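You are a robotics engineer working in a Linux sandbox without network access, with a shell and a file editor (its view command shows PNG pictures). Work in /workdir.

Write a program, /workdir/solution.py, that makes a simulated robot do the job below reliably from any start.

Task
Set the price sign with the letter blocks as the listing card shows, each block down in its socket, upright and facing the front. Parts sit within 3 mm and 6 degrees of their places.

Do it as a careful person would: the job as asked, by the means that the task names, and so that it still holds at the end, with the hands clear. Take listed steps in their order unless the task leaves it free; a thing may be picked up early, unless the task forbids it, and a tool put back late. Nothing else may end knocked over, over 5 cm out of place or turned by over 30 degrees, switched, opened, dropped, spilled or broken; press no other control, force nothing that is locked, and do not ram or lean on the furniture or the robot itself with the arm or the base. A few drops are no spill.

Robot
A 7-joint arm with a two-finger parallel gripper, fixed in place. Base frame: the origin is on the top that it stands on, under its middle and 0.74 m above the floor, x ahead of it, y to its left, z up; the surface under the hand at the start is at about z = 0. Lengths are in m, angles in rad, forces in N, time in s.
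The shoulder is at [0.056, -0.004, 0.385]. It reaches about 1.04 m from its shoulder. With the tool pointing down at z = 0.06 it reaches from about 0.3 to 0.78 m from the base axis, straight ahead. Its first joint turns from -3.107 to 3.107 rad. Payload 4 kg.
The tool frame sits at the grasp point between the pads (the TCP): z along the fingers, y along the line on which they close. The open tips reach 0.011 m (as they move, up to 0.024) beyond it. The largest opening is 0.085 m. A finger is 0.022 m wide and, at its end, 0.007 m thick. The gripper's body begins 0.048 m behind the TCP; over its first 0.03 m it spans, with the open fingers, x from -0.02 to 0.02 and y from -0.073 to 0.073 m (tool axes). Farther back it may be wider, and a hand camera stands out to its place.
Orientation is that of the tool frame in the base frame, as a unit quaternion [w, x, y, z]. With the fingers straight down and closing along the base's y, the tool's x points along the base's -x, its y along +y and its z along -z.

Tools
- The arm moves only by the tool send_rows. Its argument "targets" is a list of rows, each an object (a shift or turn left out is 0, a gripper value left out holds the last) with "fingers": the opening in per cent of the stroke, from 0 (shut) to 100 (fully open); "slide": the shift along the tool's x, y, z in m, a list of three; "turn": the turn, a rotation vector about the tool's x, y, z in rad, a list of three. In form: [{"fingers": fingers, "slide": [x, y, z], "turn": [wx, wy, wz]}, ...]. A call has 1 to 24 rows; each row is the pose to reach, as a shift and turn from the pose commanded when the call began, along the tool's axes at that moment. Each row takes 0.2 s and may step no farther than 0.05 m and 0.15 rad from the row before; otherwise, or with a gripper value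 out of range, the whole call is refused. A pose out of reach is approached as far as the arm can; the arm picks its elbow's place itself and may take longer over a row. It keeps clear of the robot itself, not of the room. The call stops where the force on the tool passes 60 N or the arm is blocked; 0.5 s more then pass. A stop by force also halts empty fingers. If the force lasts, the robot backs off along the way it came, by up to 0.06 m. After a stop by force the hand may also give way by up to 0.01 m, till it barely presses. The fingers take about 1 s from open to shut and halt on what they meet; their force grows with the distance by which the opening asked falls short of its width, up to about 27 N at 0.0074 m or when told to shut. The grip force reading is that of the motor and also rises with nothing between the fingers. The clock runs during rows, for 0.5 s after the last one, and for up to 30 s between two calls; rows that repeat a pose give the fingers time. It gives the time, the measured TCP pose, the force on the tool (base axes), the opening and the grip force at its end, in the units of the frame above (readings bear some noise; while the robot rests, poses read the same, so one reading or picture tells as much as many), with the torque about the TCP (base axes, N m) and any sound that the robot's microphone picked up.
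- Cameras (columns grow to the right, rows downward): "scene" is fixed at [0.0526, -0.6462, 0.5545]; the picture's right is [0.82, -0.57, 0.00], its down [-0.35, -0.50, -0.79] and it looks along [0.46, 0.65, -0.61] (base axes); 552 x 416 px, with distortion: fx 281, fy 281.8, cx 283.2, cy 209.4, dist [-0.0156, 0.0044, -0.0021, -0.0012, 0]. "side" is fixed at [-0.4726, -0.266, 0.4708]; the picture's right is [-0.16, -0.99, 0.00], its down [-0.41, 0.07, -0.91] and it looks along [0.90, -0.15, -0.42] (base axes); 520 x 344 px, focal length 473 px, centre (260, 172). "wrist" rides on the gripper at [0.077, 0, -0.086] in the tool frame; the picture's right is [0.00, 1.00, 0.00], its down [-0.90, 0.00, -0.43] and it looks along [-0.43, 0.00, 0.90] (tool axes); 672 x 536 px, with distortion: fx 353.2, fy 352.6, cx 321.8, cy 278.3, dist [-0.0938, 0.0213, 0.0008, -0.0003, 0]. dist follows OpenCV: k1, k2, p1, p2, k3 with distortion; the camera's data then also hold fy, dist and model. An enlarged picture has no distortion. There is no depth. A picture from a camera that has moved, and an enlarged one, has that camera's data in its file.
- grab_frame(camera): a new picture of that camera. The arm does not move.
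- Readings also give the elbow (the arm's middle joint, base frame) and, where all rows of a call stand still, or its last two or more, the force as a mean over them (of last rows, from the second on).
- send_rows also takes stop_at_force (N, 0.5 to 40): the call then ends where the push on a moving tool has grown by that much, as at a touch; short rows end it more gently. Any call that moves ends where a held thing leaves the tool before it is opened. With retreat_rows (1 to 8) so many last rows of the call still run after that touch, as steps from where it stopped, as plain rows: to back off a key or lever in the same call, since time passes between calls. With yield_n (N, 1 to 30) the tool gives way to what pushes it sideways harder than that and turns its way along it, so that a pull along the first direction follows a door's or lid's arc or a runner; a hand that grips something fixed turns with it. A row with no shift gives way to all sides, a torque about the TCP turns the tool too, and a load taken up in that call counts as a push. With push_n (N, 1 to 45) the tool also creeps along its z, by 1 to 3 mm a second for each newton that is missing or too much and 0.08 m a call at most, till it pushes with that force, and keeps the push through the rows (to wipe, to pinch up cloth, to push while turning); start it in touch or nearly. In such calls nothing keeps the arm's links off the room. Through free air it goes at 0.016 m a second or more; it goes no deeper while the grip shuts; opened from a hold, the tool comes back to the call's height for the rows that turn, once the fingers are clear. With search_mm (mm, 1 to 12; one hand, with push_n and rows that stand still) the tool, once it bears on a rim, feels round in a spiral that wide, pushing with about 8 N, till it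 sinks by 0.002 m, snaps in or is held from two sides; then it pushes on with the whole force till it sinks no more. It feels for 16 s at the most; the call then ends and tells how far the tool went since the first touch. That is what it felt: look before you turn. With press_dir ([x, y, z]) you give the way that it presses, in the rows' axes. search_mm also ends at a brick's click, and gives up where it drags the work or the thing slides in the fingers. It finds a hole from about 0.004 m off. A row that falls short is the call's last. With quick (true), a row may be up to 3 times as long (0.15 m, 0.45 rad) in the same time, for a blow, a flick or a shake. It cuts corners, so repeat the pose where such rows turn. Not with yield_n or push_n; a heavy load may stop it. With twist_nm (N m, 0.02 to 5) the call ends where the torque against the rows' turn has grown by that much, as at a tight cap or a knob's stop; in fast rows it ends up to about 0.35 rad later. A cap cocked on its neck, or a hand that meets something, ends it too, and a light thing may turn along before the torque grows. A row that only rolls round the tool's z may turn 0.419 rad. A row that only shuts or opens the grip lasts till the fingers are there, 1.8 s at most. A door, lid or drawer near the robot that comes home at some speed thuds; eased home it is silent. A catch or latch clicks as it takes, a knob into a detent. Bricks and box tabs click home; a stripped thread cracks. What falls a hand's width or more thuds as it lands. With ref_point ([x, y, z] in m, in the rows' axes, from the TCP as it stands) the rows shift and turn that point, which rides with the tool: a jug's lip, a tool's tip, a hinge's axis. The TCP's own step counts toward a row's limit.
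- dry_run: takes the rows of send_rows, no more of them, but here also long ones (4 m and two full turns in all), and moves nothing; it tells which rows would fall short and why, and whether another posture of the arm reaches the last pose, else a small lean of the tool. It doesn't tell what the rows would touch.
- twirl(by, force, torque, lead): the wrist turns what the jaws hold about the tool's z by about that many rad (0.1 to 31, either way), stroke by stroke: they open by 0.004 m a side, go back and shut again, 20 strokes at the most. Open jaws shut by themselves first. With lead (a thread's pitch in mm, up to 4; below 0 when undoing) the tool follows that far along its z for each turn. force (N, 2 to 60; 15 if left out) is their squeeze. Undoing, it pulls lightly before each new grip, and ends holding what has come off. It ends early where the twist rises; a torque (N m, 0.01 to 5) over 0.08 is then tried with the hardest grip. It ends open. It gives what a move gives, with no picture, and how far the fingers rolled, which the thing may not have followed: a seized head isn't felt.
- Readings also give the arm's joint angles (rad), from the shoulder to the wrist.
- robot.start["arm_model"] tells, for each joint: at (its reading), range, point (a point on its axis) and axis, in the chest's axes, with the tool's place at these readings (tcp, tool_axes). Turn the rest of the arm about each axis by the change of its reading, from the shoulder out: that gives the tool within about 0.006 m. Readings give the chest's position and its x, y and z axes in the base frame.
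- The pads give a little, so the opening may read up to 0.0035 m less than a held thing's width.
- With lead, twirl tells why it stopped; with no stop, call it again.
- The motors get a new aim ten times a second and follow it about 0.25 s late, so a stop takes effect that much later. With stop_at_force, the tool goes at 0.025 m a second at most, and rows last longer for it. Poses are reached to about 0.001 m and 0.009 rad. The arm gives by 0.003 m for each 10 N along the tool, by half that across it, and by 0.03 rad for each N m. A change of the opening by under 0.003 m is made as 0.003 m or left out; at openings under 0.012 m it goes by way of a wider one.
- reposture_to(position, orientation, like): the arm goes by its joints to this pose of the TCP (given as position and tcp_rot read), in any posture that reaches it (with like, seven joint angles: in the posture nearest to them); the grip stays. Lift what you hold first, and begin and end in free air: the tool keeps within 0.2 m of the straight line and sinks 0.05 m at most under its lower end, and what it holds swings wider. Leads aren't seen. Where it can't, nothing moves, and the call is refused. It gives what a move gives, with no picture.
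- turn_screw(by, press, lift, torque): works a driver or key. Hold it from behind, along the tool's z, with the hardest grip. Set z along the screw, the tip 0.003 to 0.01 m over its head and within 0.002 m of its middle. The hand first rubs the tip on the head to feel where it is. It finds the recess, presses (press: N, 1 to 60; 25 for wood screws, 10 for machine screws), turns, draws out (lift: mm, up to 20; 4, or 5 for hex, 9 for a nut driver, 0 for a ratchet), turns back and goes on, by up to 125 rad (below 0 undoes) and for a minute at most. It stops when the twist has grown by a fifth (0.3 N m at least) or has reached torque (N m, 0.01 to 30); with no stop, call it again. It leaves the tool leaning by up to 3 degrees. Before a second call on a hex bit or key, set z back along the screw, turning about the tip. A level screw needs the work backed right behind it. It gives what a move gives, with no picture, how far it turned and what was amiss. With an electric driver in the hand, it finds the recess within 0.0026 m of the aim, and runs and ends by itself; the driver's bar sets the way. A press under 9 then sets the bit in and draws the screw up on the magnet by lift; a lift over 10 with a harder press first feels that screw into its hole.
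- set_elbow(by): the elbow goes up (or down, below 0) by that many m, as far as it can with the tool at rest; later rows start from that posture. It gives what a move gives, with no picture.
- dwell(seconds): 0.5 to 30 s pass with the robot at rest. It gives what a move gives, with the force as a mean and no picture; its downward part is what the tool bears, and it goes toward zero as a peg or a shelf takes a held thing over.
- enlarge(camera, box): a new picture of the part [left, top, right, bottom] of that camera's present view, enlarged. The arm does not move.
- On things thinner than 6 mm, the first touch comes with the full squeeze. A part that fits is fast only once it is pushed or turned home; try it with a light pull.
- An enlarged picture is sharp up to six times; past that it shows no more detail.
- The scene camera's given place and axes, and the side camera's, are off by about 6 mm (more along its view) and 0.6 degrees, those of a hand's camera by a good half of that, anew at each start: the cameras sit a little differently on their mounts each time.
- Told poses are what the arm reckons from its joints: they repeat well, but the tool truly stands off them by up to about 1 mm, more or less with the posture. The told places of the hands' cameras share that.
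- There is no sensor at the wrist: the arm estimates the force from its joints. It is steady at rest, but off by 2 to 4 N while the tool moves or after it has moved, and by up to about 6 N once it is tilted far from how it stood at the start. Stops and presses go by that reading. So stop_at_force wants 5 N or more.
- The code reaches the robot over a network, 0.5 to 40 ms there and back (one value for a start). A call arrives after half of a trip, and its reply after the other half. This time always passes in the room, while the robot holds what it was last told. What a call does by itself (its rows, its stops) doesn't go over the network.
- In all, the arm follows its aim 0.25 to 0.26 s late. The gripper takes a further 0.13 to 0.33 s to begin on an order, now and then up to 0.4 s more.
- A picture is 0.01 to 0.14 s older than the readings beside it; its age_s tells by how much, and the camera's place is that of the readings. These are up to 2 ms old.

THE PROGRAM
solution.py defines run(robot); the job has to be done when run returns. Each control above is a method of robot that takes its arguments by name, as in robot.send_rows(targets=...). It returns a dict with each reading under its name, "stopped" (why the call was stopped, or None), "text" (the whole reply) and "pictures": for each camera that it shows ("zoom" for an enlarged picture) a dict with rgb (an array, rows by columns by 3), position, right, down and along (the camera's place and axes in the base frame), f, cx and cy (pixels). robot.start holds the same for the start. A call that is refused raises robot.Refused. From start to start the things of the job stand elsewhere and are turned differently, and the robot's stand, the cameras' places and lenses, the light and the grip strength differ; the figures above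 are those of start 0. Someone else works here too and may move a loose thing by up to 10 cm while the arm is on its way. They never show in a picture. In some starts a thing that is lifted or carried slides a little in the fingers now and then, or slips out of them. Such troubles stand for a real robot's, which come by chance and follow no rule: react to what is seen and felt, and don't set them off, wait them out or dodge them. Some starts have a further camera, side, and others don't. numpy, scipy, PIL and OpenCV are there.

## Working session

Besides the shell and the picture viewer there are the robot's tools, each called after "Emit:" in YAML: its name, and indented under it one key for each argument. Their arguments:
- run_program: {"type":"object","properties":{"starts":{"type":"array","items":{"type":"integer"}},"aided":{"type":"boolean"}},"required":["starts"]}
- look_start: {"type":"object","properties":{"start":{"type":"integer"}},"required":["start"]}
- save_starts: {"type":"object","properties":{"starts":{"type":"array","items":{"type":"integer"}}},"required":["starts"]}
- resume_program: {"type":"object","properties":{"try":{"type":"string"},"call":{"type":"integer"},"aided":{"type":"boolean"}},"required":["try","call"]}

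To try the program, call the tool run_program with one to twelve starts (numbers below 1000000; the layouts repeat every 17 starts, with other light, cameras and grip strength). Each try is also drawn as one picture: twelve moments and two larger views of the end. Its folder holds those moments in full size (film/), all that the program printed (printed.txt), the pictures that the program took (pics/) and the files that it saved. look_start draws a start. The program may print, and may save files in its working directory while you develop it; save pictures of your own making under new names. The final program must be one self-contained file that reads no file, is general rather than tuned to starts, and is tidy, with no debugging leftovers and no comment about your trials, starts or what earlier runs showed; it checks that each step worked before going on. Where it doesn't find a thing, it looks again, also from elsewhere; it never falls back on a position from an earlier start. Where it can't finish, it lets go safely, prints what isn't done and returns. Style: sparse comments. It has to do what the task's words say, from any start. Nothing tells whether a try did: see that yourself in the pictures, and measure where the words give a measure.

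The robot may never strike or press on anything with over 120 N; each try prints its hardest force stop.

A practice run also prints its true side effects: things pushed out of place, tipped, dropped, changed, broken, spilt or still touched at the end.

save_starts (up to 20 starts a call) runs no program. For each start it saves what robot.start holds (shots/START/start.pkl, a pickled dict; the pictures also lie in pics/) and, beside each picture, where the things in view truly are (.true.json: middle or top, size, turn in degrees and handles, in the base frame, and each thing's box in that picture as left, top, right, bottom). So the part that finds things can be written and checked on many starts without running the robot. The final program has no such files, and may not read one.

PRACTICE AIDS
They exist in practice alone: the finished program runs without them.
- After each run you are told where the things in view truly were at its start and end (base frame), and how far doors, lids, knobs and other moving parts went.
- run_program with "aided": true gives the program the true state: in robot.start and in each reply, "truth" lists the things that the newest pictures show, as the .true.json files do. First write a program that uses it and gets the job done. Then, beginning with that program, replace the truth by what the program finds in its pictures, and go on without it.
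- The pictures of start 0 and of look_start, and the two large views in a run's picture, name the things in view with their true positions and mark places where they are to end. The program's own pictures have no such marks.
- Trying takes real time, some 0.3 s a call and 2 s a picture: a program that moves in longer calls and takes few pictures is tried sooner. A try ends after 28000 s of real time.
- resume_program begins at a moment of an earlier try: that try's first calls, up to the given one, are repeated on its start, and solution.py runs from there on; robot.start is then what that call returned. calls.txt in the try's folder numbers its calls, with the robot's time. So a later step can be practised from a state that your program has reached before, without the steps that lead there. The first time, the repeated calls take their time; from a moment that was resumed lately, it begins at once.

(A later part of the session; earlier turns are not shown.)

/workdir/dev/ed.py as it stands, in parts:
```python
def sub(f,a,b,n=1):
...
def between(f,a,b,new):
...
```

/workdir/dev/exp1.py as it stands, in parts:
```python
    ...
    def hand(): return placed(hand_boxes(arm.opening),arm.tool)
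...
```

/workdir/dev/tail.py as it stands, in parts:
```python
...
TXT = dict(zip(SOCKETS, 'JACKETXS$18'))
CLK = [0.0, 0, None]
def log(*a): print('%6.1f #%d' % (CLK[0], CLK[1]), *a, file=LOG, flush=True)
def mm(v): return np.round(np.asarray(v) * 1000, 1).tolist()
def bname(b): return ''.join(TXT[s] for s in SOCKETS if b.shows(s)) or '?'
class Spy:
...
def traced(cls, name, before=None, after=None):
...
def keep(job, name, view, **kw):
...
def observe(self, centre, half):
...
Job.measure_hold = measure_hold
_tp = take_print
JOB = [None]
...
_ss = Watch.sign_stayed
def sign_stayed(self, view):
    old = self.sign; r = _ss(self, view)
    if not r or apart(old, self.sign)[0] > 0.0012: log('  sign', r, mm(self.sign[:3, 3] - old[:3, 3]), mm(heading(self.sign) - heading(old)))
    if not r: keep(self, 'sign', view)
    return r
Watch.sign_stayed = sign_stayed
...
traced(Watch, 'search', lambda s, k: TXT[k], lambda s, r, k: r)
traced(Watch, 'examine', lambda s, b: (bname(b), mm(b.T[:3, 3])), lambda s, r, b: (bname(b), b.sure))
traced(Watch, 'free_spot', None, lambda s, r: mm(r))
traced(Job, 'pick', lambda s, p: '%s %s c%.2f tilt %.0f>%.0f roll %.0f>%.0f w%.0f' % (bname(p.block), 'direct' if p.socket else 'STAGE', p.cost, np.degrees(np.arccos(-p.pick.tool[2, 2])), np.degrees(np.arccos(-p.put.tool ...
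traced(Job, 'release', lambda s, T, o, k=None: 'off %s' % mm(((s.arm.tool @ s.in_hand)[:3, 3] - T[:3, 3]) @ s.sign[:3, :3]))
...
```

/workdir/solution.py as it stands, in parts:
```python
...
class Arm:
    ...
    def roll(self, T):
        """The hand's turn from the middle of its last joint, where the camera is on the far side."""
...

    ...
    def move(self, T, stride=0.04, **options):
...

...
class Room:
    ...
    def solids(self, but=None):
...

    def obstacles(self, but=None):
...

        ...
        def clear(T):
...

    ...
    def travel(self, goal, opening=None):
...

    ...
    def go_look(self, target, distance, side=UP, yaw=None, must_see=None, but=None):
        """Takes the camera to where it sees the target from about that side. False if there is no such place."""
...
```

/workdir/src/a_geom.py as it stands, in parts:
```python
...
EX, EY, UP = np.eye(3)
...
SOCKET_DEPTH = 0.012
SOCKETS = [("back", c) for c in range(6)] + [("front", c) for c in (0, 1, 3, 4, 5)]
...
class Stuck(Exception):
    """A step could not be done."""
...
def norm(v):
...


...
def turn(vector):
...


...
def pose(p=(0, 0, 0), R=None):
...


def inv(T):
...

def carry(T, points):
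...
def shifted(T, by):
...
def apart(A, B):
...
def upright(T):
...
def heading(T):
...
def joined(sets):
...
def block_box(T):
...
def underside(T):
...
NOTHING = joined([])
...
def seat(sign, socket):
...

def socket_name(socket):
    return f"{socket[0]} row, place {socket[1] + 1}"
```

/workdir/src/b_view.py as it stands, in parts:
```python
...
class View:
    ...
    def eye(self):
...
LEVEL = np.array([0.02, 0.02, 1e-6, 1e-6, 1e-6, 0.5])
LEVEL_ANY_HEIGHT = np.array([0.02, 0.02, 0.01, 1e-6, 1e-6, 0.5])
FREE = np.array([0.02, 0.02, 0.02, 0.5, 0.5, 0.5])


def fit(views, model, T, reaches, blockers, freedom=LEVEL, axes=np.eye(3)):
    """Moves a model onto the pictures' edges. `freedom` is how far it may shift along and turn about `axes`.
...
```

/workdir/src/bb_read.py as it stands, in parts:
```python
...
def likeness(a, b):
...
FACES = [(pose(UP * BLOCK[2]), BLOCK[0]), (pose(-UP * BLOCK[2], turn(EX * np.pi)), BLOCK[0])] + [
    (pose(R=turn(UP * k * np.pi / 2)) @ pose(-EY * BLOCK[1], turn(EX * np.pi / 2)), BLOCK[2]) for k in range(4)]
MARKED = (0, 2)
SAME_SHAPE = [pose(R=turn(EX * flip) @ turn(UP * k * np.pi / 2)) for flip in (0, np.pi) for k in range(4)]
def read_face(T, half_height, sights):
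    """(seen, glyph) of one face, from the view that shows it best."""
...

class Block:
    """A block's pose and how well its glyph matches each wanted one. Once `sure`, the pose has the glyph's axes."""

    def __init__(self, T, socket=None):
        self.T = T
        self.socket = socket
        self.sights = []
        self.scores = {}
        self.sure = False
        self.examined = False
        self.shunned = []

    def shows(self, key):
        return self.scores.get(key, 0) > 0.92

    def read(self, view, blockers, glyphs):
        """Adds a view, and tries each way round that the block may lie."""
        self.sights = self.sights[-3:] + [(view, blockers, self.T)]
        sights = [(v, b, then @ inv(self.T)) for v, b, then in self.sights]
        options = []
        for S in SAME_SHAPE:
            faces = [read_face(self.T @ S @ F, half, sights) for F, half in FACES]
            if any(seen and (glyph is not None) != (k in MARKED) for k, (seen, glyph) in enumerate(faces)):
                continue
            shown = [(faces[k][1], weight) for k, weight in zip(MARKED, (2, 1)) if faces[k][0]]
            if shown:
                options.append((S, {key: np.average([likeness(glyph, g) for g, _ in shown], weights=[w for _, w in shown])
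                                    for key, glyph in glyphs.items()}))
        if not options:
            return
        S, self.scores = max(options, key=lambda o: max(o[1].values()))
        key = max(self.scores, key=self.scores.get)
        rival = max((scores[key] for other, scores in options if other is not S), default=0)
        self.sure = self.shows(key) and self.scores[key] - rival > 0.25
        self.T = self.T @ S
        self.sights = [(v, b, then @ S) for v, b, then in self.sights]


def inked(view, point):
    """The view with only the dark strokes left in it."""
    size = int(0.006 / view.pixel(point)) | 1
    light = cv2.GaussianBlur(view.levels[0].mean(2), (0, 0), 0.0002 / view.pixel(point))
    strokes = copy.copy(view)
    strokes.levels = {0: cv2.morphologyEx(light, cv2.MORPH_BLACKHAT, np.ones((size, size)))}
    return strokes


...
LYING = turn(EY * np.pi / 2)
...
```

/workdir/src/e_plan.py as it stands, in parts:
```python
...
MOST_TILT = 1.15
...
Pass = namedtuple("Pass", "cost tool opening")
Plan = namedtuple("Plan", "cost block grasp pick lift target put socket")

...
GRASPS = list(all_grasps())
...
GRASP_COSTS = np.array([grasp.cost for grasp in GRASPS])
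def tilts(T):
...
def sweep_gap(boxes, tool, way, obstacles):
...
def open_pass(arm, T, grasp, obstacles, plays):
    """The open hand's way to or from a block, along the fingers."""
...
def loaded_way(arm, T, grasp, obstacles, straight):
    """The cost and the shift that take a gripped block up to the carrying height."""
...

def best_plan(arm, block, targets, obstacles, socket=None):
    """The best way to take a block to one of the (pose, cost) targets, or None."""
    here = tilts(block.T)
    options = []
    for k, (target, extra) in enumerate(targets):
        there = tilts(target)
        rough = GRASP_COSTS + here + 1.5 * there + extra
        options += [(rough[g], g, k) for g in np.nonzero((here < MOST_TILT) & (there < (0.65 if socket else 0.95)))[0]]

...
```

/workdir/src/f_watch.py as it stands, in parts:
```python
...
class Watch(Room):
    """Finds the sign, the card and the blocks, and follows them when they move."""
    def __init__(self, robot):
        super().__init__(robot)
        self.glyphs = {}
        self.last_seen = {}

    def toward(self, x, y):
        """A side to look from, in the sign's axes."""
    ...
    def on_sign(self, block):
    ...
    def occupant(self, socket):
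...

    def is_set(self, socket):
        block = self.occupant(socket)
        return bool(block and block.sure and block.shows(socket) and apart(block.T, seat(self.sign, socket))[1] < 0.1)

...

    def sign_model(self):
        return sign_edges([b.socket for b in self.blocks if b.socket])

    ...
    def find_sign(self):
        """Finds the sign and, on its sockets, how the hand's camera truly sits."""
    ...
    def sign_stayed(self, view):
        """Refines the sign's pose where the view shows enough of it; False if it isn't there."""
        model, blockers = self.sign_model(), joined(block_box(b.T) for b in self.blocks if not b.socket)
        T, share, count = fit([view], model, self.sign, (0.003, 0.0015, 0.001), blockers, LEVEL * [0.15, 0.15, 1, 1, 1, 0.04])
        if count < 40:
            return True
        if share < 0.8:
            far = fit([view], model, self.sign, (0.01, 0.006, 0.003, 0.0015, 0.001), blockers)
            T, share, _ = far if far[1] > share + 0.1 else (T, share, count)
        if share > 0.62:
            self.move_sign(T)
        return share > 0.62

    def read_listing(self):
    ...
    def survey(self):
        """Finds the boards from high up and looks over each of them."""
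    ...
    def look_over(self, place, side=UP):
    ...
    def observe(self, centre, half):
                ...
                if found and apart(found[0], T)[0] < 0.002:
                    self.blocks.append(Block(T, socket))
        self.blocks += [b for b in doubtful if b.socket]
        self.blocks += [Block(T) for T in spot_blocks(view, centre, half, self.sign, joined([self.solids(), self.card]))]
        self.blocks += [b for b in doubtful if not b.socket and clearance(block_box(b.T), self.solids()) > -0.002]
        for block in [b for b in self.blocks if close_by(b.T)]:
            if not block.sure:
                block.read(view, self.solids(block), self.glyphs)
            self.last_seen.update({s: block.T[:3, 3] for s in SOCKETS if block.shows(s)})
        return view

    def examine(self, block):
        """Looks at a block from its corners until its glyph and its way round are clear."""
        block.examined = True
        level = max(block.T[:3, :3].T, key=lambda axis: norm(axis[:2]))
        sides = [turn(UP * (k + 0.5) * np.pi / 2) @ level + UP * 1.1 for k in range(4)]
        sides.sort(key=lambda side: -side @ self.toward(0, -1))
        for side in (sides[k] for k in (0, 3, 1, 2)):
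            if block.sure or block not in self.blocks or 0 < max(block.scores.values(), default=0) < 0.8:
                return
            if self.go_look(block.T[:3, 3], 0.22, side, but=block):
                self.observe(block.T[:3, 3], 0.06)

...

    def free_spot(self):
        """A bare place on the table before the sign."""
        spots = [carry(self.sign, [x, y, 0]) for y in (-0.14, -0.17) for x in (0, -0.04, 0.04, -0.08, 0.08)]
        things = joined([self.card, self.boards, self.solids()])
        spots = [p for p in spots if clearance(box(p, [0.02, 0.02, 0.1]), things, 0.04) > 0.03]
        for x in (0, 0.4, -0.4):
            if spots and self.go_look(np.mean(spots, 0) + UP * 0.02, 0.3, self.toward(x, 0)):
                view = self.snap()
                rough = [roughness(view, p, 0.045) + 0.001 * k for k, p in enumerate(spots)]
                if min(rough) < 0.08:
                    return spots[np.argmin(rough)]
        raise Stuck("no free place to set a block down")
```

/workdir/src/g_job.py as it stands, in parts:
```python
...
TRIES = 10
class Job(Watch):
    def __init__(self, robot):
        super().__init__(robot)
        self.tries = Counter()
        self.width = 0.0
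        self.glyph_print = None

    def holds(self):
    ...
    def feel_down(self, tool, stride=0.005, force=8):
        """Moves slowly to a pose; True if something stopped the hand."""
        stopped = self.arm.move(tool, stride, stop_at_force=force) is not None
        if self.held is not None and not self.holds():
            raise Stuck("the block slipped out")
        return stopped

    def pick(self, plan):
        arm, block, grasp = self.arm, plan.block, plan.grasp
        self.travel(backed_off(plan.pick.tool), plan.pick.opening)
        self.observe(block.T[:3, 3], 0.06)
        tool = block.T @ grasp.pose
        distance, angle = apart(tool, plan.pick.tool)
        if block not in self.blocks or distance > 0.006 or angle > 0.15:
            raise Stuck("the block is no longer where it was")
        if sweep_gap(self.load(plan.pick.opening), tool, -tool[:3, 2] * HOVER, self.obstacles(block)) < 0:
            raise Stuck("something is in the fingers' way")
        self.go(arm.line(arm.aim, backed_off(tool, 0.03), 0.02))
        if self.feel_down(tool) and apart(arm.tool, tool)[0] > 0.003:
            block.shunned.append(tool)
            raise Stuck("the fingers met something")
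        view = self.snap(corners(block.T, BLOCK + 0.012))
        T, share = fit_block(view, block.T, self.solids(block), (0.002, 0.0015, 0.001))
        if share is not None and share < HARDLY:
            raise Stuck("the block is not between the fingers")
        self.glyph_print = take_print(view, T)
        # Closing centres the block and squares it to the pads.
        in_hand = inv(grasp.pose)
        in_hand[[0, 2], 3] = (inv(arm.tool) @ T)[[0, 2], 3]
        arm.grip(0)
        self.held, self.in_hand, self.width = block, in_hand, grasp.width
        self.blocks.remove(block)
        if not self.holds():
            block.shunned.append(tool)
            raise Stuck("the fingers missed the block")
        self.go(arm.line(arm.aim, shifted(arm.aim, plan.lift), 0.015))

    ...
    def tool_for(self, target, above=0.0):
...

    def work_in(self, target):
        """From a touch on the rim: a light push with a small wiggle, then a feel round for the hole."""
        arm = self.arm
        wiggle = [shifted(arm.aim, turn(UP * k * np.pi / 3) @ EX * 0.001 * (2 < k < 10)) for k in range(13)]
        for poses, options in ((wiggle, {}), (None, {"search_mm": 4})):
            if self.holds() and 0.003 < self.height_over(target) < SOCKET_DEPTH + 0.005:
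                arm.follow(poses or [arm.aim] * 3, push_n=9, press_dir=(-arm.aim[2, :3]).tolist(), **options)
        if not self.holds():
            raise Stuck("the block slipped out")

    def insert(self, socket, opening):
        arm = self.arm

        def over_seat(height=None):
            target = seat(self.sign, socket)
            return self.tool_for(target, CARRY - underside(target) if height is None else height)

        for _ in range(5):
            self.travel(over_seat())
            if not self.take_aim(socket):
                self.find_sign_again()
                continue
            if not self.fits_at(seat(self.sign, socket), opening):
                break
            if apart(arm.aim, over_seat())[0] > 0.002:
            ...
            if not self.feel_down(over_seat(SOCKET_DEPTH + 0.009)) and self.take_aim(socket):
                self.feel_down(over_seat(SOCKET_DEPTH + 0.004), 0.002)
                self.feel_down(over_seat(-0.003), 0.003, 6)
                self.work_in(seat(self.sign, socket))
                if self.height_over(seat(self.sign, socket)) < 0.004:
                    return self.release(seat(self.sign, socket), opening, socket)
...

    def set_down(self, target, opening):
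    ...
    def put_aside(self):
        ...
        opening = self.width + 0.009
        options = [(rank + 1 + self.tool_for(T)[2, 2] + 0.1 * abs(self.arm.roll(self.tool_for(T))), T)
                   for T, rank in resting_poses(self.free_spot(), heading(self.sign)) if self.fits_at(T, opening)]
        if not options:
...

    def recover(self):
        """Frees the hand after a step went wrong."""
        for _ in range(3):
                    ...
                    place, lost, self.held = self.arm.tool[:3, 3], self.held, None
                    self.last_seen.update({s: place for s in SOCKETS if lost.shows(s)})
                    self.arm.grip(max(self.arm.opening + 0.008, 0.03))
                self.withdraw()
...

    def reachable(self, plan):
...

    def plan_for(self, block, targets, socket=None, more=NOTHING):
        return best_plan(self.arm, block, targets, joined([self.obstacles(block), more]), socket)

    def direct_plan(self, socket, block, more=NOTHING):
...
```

```bash
cd /workdir && cut -c1-220 runs/011_start5/log.txt | sed -n '10,200p'
```

```text
  69.2 #41 pick 1 direct c0.66 tilt 8>8 roll -9>104 w24
  80.6 #46   pre [-2.7, 2.0, 27.5] true [-2.2, 2.1, 27.6] up [135.6, 0.2, -990.8]
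  83.9 #48     off [0.6, 1.6, 1.9] rot [-0.4, -5.2, 7.8] at [785.1, 88.0, 132.0] 7 [] [0.239, 1.203, 0.375, 0.716, -0.363, 1.133, -0.012]
  87.9 #49     off [1.3, 0.5, 0.2] rot [1.0, -2.5, 7.4] at [522.8, -24.4, 131.8] 17 [] [-0.253, 0.759, -0.173, 1.765, -0.014, 0.651, 1.81]
  87.9 #50   hold d [0.0, 0.0, 0.5] rot [0.3, 0.0, -1.5]  ('err', [-0.4, -0.2, 0.3], 0, 'true', [-2.3, 0.3, 27.7])
  91.2 #51     off [1.5, 0.9, 0.3] rot [-1.7, -5.1, 7.5] at [523.0, -24.0, 78.4] 13 ['stop_at_force'] [-0.25, 0.869, -0.169, 1.777, 0.002, 0.529, 1.808]
  91.2 #52   hold d [-0.0, 0.3, -0.2] rot [-0.7, 0.0, -3.7]  ('err', [-0.2, 0.4, 0.5], 1, 'true', [-2.5, -0.0, 27.3])
  92.8 #53     off [1.4, -0.1, 0.8] rot [-1.6, -5.8, 2.7] at [522.7, -25.1, 73.7] 5 ['stop_at_force'] [-0.25, 0.878, -0.166, 1.777, 0.002, 0.518, 1.805]
  94.3 #54 STOP 5: touch F [-1.3, -0.7, 0.9] [523.2, -25.1, 69.1]
  94.3 #54     off [1.9, -0.1, 15.2] rot [-1.7, -5.9, 4.0] at [523.2, -25.1, 69.1] 9 ['stop_at_force'] [-0.25, 0.888, -0.166, 1.777, 0.003, 0.51, 1.803]
  97.4 #55 PUSH None [523.4, -25.1, 69.0] [-3.3, -1.2, 8.6]
  97.4 #55     off [0.2, 0.0, -0.1] rot [3.0, -2.7, -0.2] at [523.4, -25.1, 69.0] 13 ['push_n', 'press_dir'] [-0.255, 0.888, -0.171, 1.778, 0.005, 0.503, 1.805]
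 102.9 #56 STOP 3: it sank and bears again, or is held from two sides F [0.2, -0.9, 1.0] [520.7, -24.9, 57.1]
 102.9 #56 PUSH 4 [520.7, -24.9, 57.1] [0.2, -0.9, 1.0]
 102.9 #56     off [-2.7, 0.2, -11.9] rot [-13.0, 6.5, 0.5] at [520.7, -24.9, 57.1] 3 ['push_n', 'press_dir', 'search_mm'] [-0.237, 0.911, -0.157, 1.78, 0.021, 0.483, 1.785]
 102.9 #56 release off [-0.6, -0.2, 0.1]
 105.7 #60 pick E direct c1.66 tilt 30>30 roll 7>70 w24
 117.3 #65   pre [4.0, -1.2, 29.5] true [5.9, -0.9, 28.4] up [-496.8, 4.6, -867.8]
 120.7 #67     off [-0.1, -1.1, -0.3] rot [-2.2, 2.8, 6.9] at [179.5, -38.3, 131.2] 7 [] [0.161, 0.709, 0.447, 2.431, -0.314, 0.604, 0.525]
 125.9 #69     off [0.1, -0.1, -0.3] rot [4.2, -2.3, 1.8] at [513.9, 54.4, 131.3] 21 [] [0.649, 0.862, 0.33, 1.731, 0.354, 0.775, 0.977]
 125.9 #70   hold d [-0.2, -0.0, 0.0] rot [3.2, -0.0, 3.7]  ('err', [-1.5, -0.1, 1.1], 0, 'true', [5.3, 0.1, 28.4])
 128.4 #71     off [-0.4, -0.3, -0.2] rot [4.1, -1.5, -3.0] at [513.2, 54.3, 99.3] 9 ['stop_at_force'] [0.648, 0.929, 0.326, 1.733, 0.358, 0.714, 0.944]
 128.4 #72   hold d [-0.2, 0.1, 0.4] rot [1.1, -0.1, -1.6]  ('err', [-1.8, 0.2, 1.6], 0, 'true', [5.5, -0.2, 28.3])
 130.0 #73     off [-0.3, 0.1, -0.5] rot [3.5, 0.7, 0.5] at [513.2, 55.2, 94.2] 5 ['stop_at_force'] [0.649, 0.939, 0.326, 1.731, 0.356, 0.707, 0.939]
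 131.5 #74 STOP 5: touch F [-1.7, 0.3, 0.4] [513.1, 55.0, 90.6]
 131.5 #74     off [-0.4, -0.1, 14.9] rot [3.9, 0.3, -0.9] at [513.1, 55.0, 90.6] 9 ['stop_at_force'] [0.648, 0.946, 0.325, 1.731, 0.36, 0.698, 0.935]
 134.6 #75 PUSH None [513.3, 55.0, 90.5] [-3.3, 0.4, 9.2]
 134.6 #75     off [0.2, 0.0, -0.1] rot [-3.1, -0.5, -1.3] at [513.3, 55.0, 90.5] 13 ['push_n', 'press_dir'] [0.648, 0.948, 0.325, 1.731, 0.36, 0.7, 0.932]
 139.9 #76 STOP 3: it sank and bears again, or is held from two sides F [-1.1, 0.3, 0.1] [512.5, 52.4, 78.4]
 139.9 #76 PUSH 4 [512.5, 52.4, 78.4] [-1.1, 0.3, 0.1]
 139.9 #76     off [-0.8, -2.6, -12.1] rot [-2.6, -10.0, 7.0] at [512.5, 52.4, 78.4] 3 ['push_n', 'press_dir', 'search_mm'] [0.654, 0.97, 0.332, 1.745, 0.374, 0.658, 0.909]
 139.9 #76 release off [-0.9, -2.7, -0.3]
 142.9 #80 pick J direct c1.03 tilt 15>15 roll -4>-0 w24
 155.4 #85   pre [3.1, 0.1, 26.3] true [2.8, -0.3, 26.4] up [-259.8, -3.4, -965.7]
 158.7 #87     off [-0.3, -0.6, 1.1] rot [3.4, 1.1, 0.3] at [248.3, 22.4, 130.8] 7 [] [0.323, 0.574, 0.321, 2.443, -0.417, 0.447, 0.401]
 160.8 #88     off [-0.3, -0.3, -0.2] rot [0.0, 1.3, -0.2] at [398.6, 32.1, 130.0] 8 [] [0.34, 0.723, 0.361, 1.957, -0.312, 0.791, 0.314]
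 160.8 #89   hold d [-0.0, 0.3, 0.0] rot [-0.1, 0.0, 4.5]  ('err', [-0.3, 0.5, 0.3], 0, 'true', [3.3, -0.2, 26.0])
 163.3 #90     off [0.0, -0.5, -0.0] rot [-1.9, 1.1, 4.1] at [398.9, 32.0, 98.2] 9 ['stop_at_force'] [0.319, 0.794, 0.328, 1.962, -0.337, 0.714, 0.337]
 163.3 #91   hold d [-0.0, -0.5, -0.4] rot [-0.4, 0.0, 1.8]  ('err', [-0.1, 0.2, -0.4], 0, 'true', [3.1, -0.4, 26.3])
 164.9 #92     off [0.5, 0.3, 0.3] rot [-3.0, 1.0, 0.5] at [399.1, 32.4, 93.1] 5 ['stop_at_force'] [0.316, 0.805, 0.321, 1.962, -0.342, 0.702, 0.339]
 167.1 #93 STOP 9: touch F [-2.1, 0.4, 2.3] [399.1, 32.1, 77.0]
 167.1 #93     off [0.5, -0.0, 3.2] rot [-3.0, 1.0, 0.5] at [399.1, 32.1, 77.0] 9 ['stop_at_force'] [0.302, 0.841, 0.304, 1.96, -0.354, 0.663, 0.349]
 167.1 #93 END real 157
```

```bash
cd /workdir && PYTHONPATH=dev python3 - <<'EOF'
from ed import *
between('bb_read.py','class Block:','def inked','''class Block:
    """A block's pose and how well its glyph matches each known one. Once `sure`, the pose has the glyph's axes."""

    def __init__(self, T, socket=None):
        self.T = T
        self.socket = socket
        self.sights = []
        self.scores = {}
        self.sure = False
        self.examined = set()
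        self.shunned = []

    def shows(self, key):
        return key in self.scores and self.scores[key] > max(0.92, max(self.scores.values()) - 0.015)

    def face(self, F, half_height):
        return read_face(self.T @ F, half_height, [(v, b, then @ inv(self.T)) for v, b, then in self.sights])

    def read(self, view, blockers, glyphs):
        """Adds a view, and tries each way round that the block may lie. Spare blocks are known by their tops alone."""
        self.sights = self.sights[-3:] + [(view, blockers, self.T)]
        options = []
        for S in SAME_SHAPE:
            faces = [self.face(S @ F, half) for F, half in FACES]
            (_, top), (_, front) = (faces[k] for k in MARKED)
            plausible = all((glyph is not None) == (k in MARKED) for k, (seen, glyph) in enumerate(faces) if seen)
            scores = {}
            for key, glyph in glyphs.items():
                shown = [g for g in ([top, top, front] * plausible if key in SOCKETS else [top]) if g]
                if shown:
                    scores[key] = np.mean([likeness(glyph, g) for g in shown])
            if scores:
                options.append((S, scores))
        if not options:
            return
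        S, self.scores = max(options, key=lambda o: max(o[1].values()))
        key = max(self.scores, key=self.scores.get)
        rival = max((scores.get(key, 0) for other, scores in options if other is not S), default=0)
        self.sure = self.shows(key) and self.scores[key] - rival > (0.25 if key in SOCKETS else 0.08)
        self.T = self.T @ S
        self.sights = [(v, b, then @ S) for v, b, then in self.sights]


''')
sub('b_view.py','''FREE = np.array([0.02, 0.02, 0.02, 0.5, 0.5, 0.5])
''','''NEARLY_STILL = np.array([0.002, 0.002, 0.001, 1e-6, 1e-6, 0.02])
FREE = np.array([0.02, 0.02, 0.02, 0.5, 0.5, 0.5])
''')
sub('f_watch.py','''        self.glyphs = {}
''','''        self.glyphs = {}
        self.homes = {}
''')
between('f_watch.py','    def is_set','    def sign_model','''    def goal(self, key):
        return self.homes[key] if key in self.homes else seat(self.sign, key)

    def is_set(self, key):
        block = self.block_for(key) if key in self.homes else self.occupant(key)
        if block is None or not block.sure or not block.shows(key):
            return False
        distance, angle = apart(block.T, self.goal(key))
        return distance < 0.04 and angle < 0.4 and upright(block.T)

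    def block_for(self, key):
        free = [b for b in self.blocks if b.shows(key) and (b.socket in (None, key) or not self.is_set(b.socket))]
        return max(free, key=lambda b: b.scores[key], default=None)

    def note_spares(self):
        """Remembers the blocks that the sign doesn't need, to set them up again should one be knocked."""
        needed = [self.block_for(socket) for socket in SOCKETS]
        for block in self.blocks:
            top = block.face(*FACES[0])[1]
            if block not in needed and top and upright(block.T) and not self.on_sign(block):
                key = ("spare", len(self.homes))
                self.glyphs[key], self.homes[key], self.last_seen[key] = top, block.T, block.T[:3, 3]
                block.scores, block.sure = {key: 1.0}, True

''')
sub('f_watch.py','''        T, share, count = fit([view], model, self.sign, (0.003, 0.0015, 0.001), blockers, LEVEL * [0.15, 0.15, 1, 1, 1, 0.04])
''','''        level = shifted(self.sign, -UP * self.sign[2, 3])
        T, share, count = fit([view], model, level, (0.003, 0.0015, 0.001), blockers, NEARLY_STILL)
''')
sub('f_watch.py','far = fit([view], model, self.sign, (0.01','far = fit([view], model, level, (0.01')
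sub('f_watch.py','''self.last_seen.update({s: block.T[:3, 3] for s in SOCKETS if block.shows(s)})''','''self.last_seen.update({key: block.T[:3, 3] for key in self.glyphs if block.shows(key)})''')
between('f_watch.py','    def examine','    def free_spot','''    def examine(self, block, key):
        """Looks at a block from its corners until its way round is clear, or that it isn't the one sought."""
        block.examined.add(key)
        level = max(block.T[:3, :3].T, key=lambda axis: norm(axis[:2]))
        sides = [turn(UP * (k + 0.5) * np.pi / 2) @ level + UP * 1.1 for k in range(4)]
        sides.sort(key=lambda side: -side @ self.toward(0, -1))
        for side in (sides[k] for k in (0, 3, 1, 2)):
            if block.sure or block not in self.blocks or block.scores.get(key, 1) < 0.8:
                return
            if self.go_look(block.T[:3, 3], 0.22, side, but=block):
                self.observe(block.T[:3, 3], 0.06)

    def search(self, key):
        """Looks ever farther from where a block was last seen, then again from the side."""
        start = self.last_seen.get(key, self.sign[:3, 3])
        tiles = [carry(self.sign, [x, y, 0]) for x in np.arange(-3, 4) * 0.16 for y in (-0.2, -0.04, 0.12)]
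        tiles.sort(key=lambda p: norm((p - start)[:2]))
        looks = [(start, UP)] + [(p, UP) for p in tiles[:4]] + [(start, self.toward(0, -0.7))]
        looks += [(p, UP) for p in tiles[4:]] + [(p, self.toward(0.3, -0.7)) for p in tiles]
        for place, side in looks:
            self.look_over(place, side)
            for block in sorted(self.blocks, key=lambda b: norm(b.T[:3, 3] - start)):
                if self.block_for(key):
                    return True
                if key not in block.examined:
                    self.examine(block, key)
        return self.block_for(key) is not None

''')
sub('g_job.py','''        stopped = self.arm.move(tool, stride, stop_at_force=force) is not None
''','''        lag = (self.arm.tool - self.arm.aim)[:3, 3] * [1, 1, 0]
        stopped = self.arm.move(shifted(tool, -lag), stride, stop_at_force=force) is not None
''')
sub('g_job.py','''"""Moves slowly to a pose; True if something stopped the hand."""''','''"""Moves slowly to a pose, allowing for the arm's present lag; True if something stopped the hand."""''')
sub('g_job.py','''        T, share = fit_block(view, block.T, self.solids(block), (0.002, 0.0015, 0.001))
''','''        T, share = fit_block(view, block.T, self.solids(block), (0.002, 0.0015, 0.001), NEARLY_STILL)
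''')
sub('g_job.py','''    def work_in(self, target):''','''    def work_in(self, target, search_mm):''')
sub('g_job.py','''(None, {"search_mm": 4})''','''(None, {"search_mm": search_mm})''')
sub('g_job.py','''        for _ in range(5):
            self.travel(over_seat())''','''        for search_mm in (4, 5, 6, 7, 7):
            self.travel(over_seat())''')
sub('g_job.py','''                self.feel_down(over_seat(SOCKET_DEPTH + 0.004), 0.002)
                self.feel_down(over_seat(-0.003), 0.003, 6)
                self.work_in(seat(self.sign, socket))
''','''                for above in (0.005, 0.003):
                    self.feel_down(over_seat(SOCKET_DEPTH + above), 0.002)
                self.feel_down(over_seat(-0.003), 0.003, 6)
                self.work_in(seat(self.sign, socket), search_mm)
''')
sub('g_job.py','''self.last_seen.update({s: place for s in SOCKETS if lost.shows(s)})
''','''self.last_seen.update({key: place for key in self.glyphs if lost.shows(key)})
                    self.falls.append(place)
''')
sub('g_job.py','''        self.tries = Counter()
''','''        self.tries = Counter()
        self.setbacks = Counter()
        self.falls = []
''')
between('g_job.py','    def plan_for',None,'''    def direct_plan(self, key, block, more=NOTHING, start=None):
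        """The way from where a block is, or from `start`, to where it belongs."""
        start, goal = block.T if start is None else start, self.goal(key)
        others = joined(block_box(b.T) for b in self.blocks if b is not block)
        shifts = itertools.product((0, -0.012, 0.012) if key in self.homes else (0,), repeat=2)
        targets = [(goal @ pose([x, y, 0]), 50 * np.hypot(x, y)) for x, y in shifts]
        targets = [t for t in targets if sweep_gap(block_box(t[0]), np.eye(4), UP * 0.05, others) > 0.002]
        if not upright(start) and key in SOCKETS:
            return None
        return best_plan(self.arm, block, start, targets, joined([self.obstacles(block), more]), key in SOCKETS)

    def stopovers(self, key, block):
        """Poses on the bare table that take a block a step further, with what the rest of its way costs."""
        in_the_way = self.on_sign(block) or not upright(block.T)
        targets = []
        for T, standing in resting_poses(self.free_spot(), heading(self.sign)):
            onward = self.direct_plan(key, block, start=T) if standing else None
            if onward or in_the_way:
                targets.append((T, onward.cost if onward else 6 if standing else 12))
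        return targets

    def urgency(self, key, keys):
        """How much harder a block gets once its neighbours are in; fallen and unclear blocks come first."""
        block = self.block_for(key)
        if not upright(block.T) or self.on_sign(block) or not block.sure or key in self.homes:
            return 10 + (key in SOCKETS)
        neighbours = joined(block_box(self.goal(other)) for other in keys if other != key)
        now, later = (self.direct_plan(key, block, more) for more in (NOTHING, neighbours))
        if now is None:
            return -1
        return min(later.cost if later else 9, 5) - now.cost + 0.1 * (key[0] == "front")

    def handle(self, key):
        """One move for a block: to its place if a grasp allows, else to the table for a new grasp."""
        block = self.block_for(key)
        if not block.sure:
            return self.examine(block, key)
        stopovers = None
        for _ in range(6):
            plan = self.direct_plan(key, block)
            to_socket = plan is not None and key in SOCKETS
            if plan is None:
                stopovers = self.stopovers(key, block) if stopovers is None else stopovers
                plan = best_plan(self.arm, block, block.T, stopovers, self.obstacles(block), False)
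            if plan is None:
                break
            if self.reachable(plan):
                self.pick(block, plan)
                self.setbacks.clear()
                if to_socket:
                    return self.insert(key, plan.put.opening)
                return self.set_down(plan.target, plan.put.opening)
            block.shunned.append(plan.pick.tool)
        block.shunned = []
        self.setbacks[key] += 1
        self.look_over(block.T[:3, 3], turn(UP * 2.4 * self.tries[key]) @ [0.5, 0, 1])
        raise Stuck("no grasp for the block")

    def inspect(self):
        """Reads the sign from the front, as a customer would, and looks over the boards if something fell."""
        for board in self.boards if self.falls else ():
            self.look_over(board[:3], self.toward(0, -0.3))
        if self.go_look(self.sign[:3, 3] + UP * 0.05, 0.26, self.toward(0, -0.7), heading(self.sign) - np.pi / 2):
            view = self.observe(self.sign[:3, 3], 0.11)
            for block in filter(self.on_sign, self.blocks):
                fresh = Block(block.T)
                fresh.read(view, self.solids(block), self.glyphs)
                if fresh.sure:
                    block.T, block.scores, block.sure = fresh.T, fresh.scores, True

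    def undone(self):
        for key, home in self.homes.items():
            block = self.block_for(key)
            # A spare block that somebody else has shifted stays where it is.
            if block and block.sure and upright(block.T) and not self.falls and not self.tries[key]:
                self.homes[key] = block.T
        return [key for key in self.glyphs if not self.is_set(key)]

    def step(self, keys):
        for key in keys:
            if self.block_for(key) is None:
                if not self.search(key):
                    self.tries[key] += TRIES // 2
                self.tries[key] += key in SOCKETS or bool(self.falls)
                return
        if not self.homes and not self.falls:
            self.note_spares()
        key = max(keys, key=lambda k: self.urgency(k, keys) - 20 * self.setbacks[k])
        self.tries[key] += 1
        self.handle(key)

    def work(self):
        self.find_sign()
        self.read_listing()
        surveyed = inspected = False
        for _ in range(TRIES * len(SOCKETS)):
            try:
                keys = [key for key in self.undone() if self.tries[key] < TRIES]
                if not surveyed:
                    self.survey()
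                    surveyed = True
                elif keys:
                    inspected = False
                    self.step(keys)
                elif not inspected:
                    self.inspect()
                    inspected = True
                else:
                    return
            except (Stuck, self.robot.Refused) as trouble:
                print(f"Looking again: {trouble}.")
                self.recover()


def run(robot):
    job = Job(robot)
    try:
        job.work()
    except (Stuck, robot.Refused) as trouble:
        print(f"Stopped: {trouble}.")
    job.recover()
    undone = job.undone() if job.glyphs else SOCKETS
    for row, place in undone:
        print("Not done: " + ("a spare block isn't in its place." if row == "spare" else f"{row} row, place {place + 1}."))
    if not undone:
        print("The sign is set as the card shows.")
''')
sub('g_job.py','''    def pick(self, plan):
        arm, block, grasp = self.arm, plan.block, plan.grasp
''','''    def pick(self, block, plan):
        arm, grasp = self.arm, plan.grasp
''')
sub('g_job.py','''        options = [(rank + 1 + self.tool_for(T)[2, 2] + 0.1 * abs(self.arm.roll(self.tool_for(T))), T)
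                   for T, rank in resting_poses''','''        options = [(self.tool_for(T)[2, 2] + 0.1 * abs(self.arm.roll(self.tool_for(T))) - standing, T)
                   for T, standing in resting_poses''')
sub('a_geom.py','''

def socket_name(socket):
    return f"{socket[0]} row, place {socket[1] + 1}"
''','')
sub('e_plan.py','"cost block grasp pick lift target put socket"','"cost grasp pick lift target put"')
between('e_plan.py','def best_plan',None,'''def best_plan(arm, block, start, targets, obstacles, to_socket):
    """The best way to take a block from a pose to one of the (pose, cost) targets, or None."""
    here = tilts(start)
    options = []
    for k, (target, extra) in enumerate(targets):
        there = tilts(target)
        rough = GRASP_COSTS + here + 1.5 * there + extra
        options += [(rough[g], g, k) for g in np.nonzero((here < MOST_TILT) & (there < (0.65 if to_socket else 0.95)))[0]]

    @functools.cache
    def take(g):
        if (to_socket and GRASPS[g].width > 0.03) or any(
                apart(start @ GRASPS[g].pose, T) < (0.05, 0) and apart(start @ GRASPS[g].pose, T)[1] < 0.2 for T in block.shunned):
            return np.inf, None, None
        pick = open_pass(arm, start, GRASPS[g], obstacles, (0.016, 0.009))
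        seated = block.socket and start is block.T
        cost, way = loaded_way(arm, start, GRASPS[g], obstacles, seated) if pick.cost < np.inf else (0, None)
        return pick.cost + cost, pick, way

    best = None
    for rough, g, k in sorted(options):
        if best and rough >= best.cost:
            break
        grasp, target = GRASPS[g], targets[k][0]
        cost, pick, lift = take(g)
        if rough + cost < (best.cost if best else np.inf):
            put = open_pass(arm, target, grasp, obstacles, (0.009,))
            if put.cost < np.inf:
                cost += rough + put.cost + loaded_way(arm, target, grasp, obstacles, True)[0]
                if cost < (best.cost if best else np.inf):
                    best = Plan(cost, grasp, pick, lift, target, put)
    return best


def resting_poses(spot, yaw):
    """Ways to set a block down on a spot, as (pose, whether it stands)."""
    turns = [np.eye(3)] + [LYING @ turn(UP * k * np.pi / 2) for k in range(4)]
    for R, k in itertools.product(turns, range(8)):
        T = pose(spot, turn(UP * (yaw + k * np.pi / 4)) @ R)
        yield shifted(T, UP * (spot[2] - underside(T))), upright(T)
''')
sub('e_plan.py','''        if (to_socket and GRASPS[g].width > 0.03) or any(
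                apart(start @ GRASPS[g].pose, T) < (0.05, 0) and apart(start @ GRASPS[g].pose, T)[1] < 0.2 for T in block.shunned):
            return np.inf, None, None
        pick = open_pass(arm, start, GRASPS[g], obstacles, (0.016, 0.009))
        seated = block.socket and start is block.T
''','''        if (to_socket and GRASPS[g].width > 0.03) or any(apart(start @ GRASPS[g].pose, T)[1] < 0.2 for T in shunned):
            return np.inf, None, None
        pick = open_pass(arm, start, GRASPS[g], obstacles, (0.016, 0.009))
''')
sub('e_plan.py','''    here = tilts(start)
''','''    shunned, seated = (block.shunned, block.socket) if start is block.T else ([], None)
    here = tilts(start)
''')
EOF
python3 - <<'EOF'
s=open('/workdir/dev/tail.py').read()
s=s.replace("def bname(b): return ''.join(TXT[s] for s in SOCKETS if b.shows(s)) or '?'","TXT.update({('spare', k): 'abcdefghijklm'[k] for k in range(13)})\ndef bname(b): return ''.join(TXT[s] for s in TXT if b.shows(s)) or '?'")
s=s.replace("lambda s, b: (bname(b), mm(b.T[:3, 3])), lambda s, r, b: (bname(b), b.sure))","None, None)")
s=s.replace("""lambda s, p: '%s %s c%.2f tilt %.0f>%.0f roll %.0f>%.0f w%.0f' % (bname(p.block), 'direct' if p.socket else 'STAGE',""","""lambda s, b, p: '%s %s c%.2f tilt %.0f>%.0f roll %.0f>%.0f w%.0f' % (bname(b), 'to %s %s' % (np.round(p.target[:3, 3] * 1e3).astype(int).tolist(), 'up' if upright(p.target) else 'LYING'),""")
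s=s.replace("_tp = take_print","""_ex = Watch.examine
def examine(self, b, k):
    n = CLK[1]; was = bname(b); _ex(self, b, k)
    if CLK[1] > n: log('examine', TXT[k], was, mm(b.T[:3, 3]), '->', bname(b), b.sure, round(max(b.scores.values(), default=0), 2), b in self.blocks)
Watch.examine = examine
traced(Watch, 'note_spares', None, lambda s, r: [(TXT[k], np.round(T[:2, 3] * 1e3).tolist()) for k, T in s.homes.items()]) if 0 else None
_fb = fit_block
def fit_block(view, T, blockers, reaches=(0.002, 0.001), freedom=LEVEL):
    if freedom is NEARLY_STILL and KEEP: keep(JOB[0], 'pre', view, T=T, blockers=blockers)
    return _fb(view, T, blockers, reaches, freedom)
KEEP = True
_tp = take_print""")
s=s.replace("    old = self.sign; r = _ss(self, view)\n","    old = self.sign\n    if KEEP and self.held is not None: keep(self, 'aim', view, filled=[b.socket for b in self.blocks if b.socket], held=self.in_hand)\n    r = _ss(self, view)\n")
s=s.replace("traced(Watch, 'note_spares', None, lambda s, r: [(TXT[k], np.round(T[:2, 3] * 1e3).tolist()) for k, T in s.homes.items()]) if 0 else None\n","")
s=s.replace("traced(Watch, 'free_spot'","traced(Watch, 'note_spares', None, lambda s, r: [(TXT[k], np.round(T[:2, 3] * 1e3).tolist()) for k, T in s.homes.items()])\ntraced(Watch, 'free_spot'")
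open('/workdir/dev/tail.py','w').write(s)
EOF
dev/mk.sh dev/tail.py; python3 -m pyflakes solution.py 2>&1 | head; df -h /workdir | tail -1
```

```text
1774 solution.py
python3.13: No module named pyflakes
/dev/vda        252G  2.2G   79G   3% /
```

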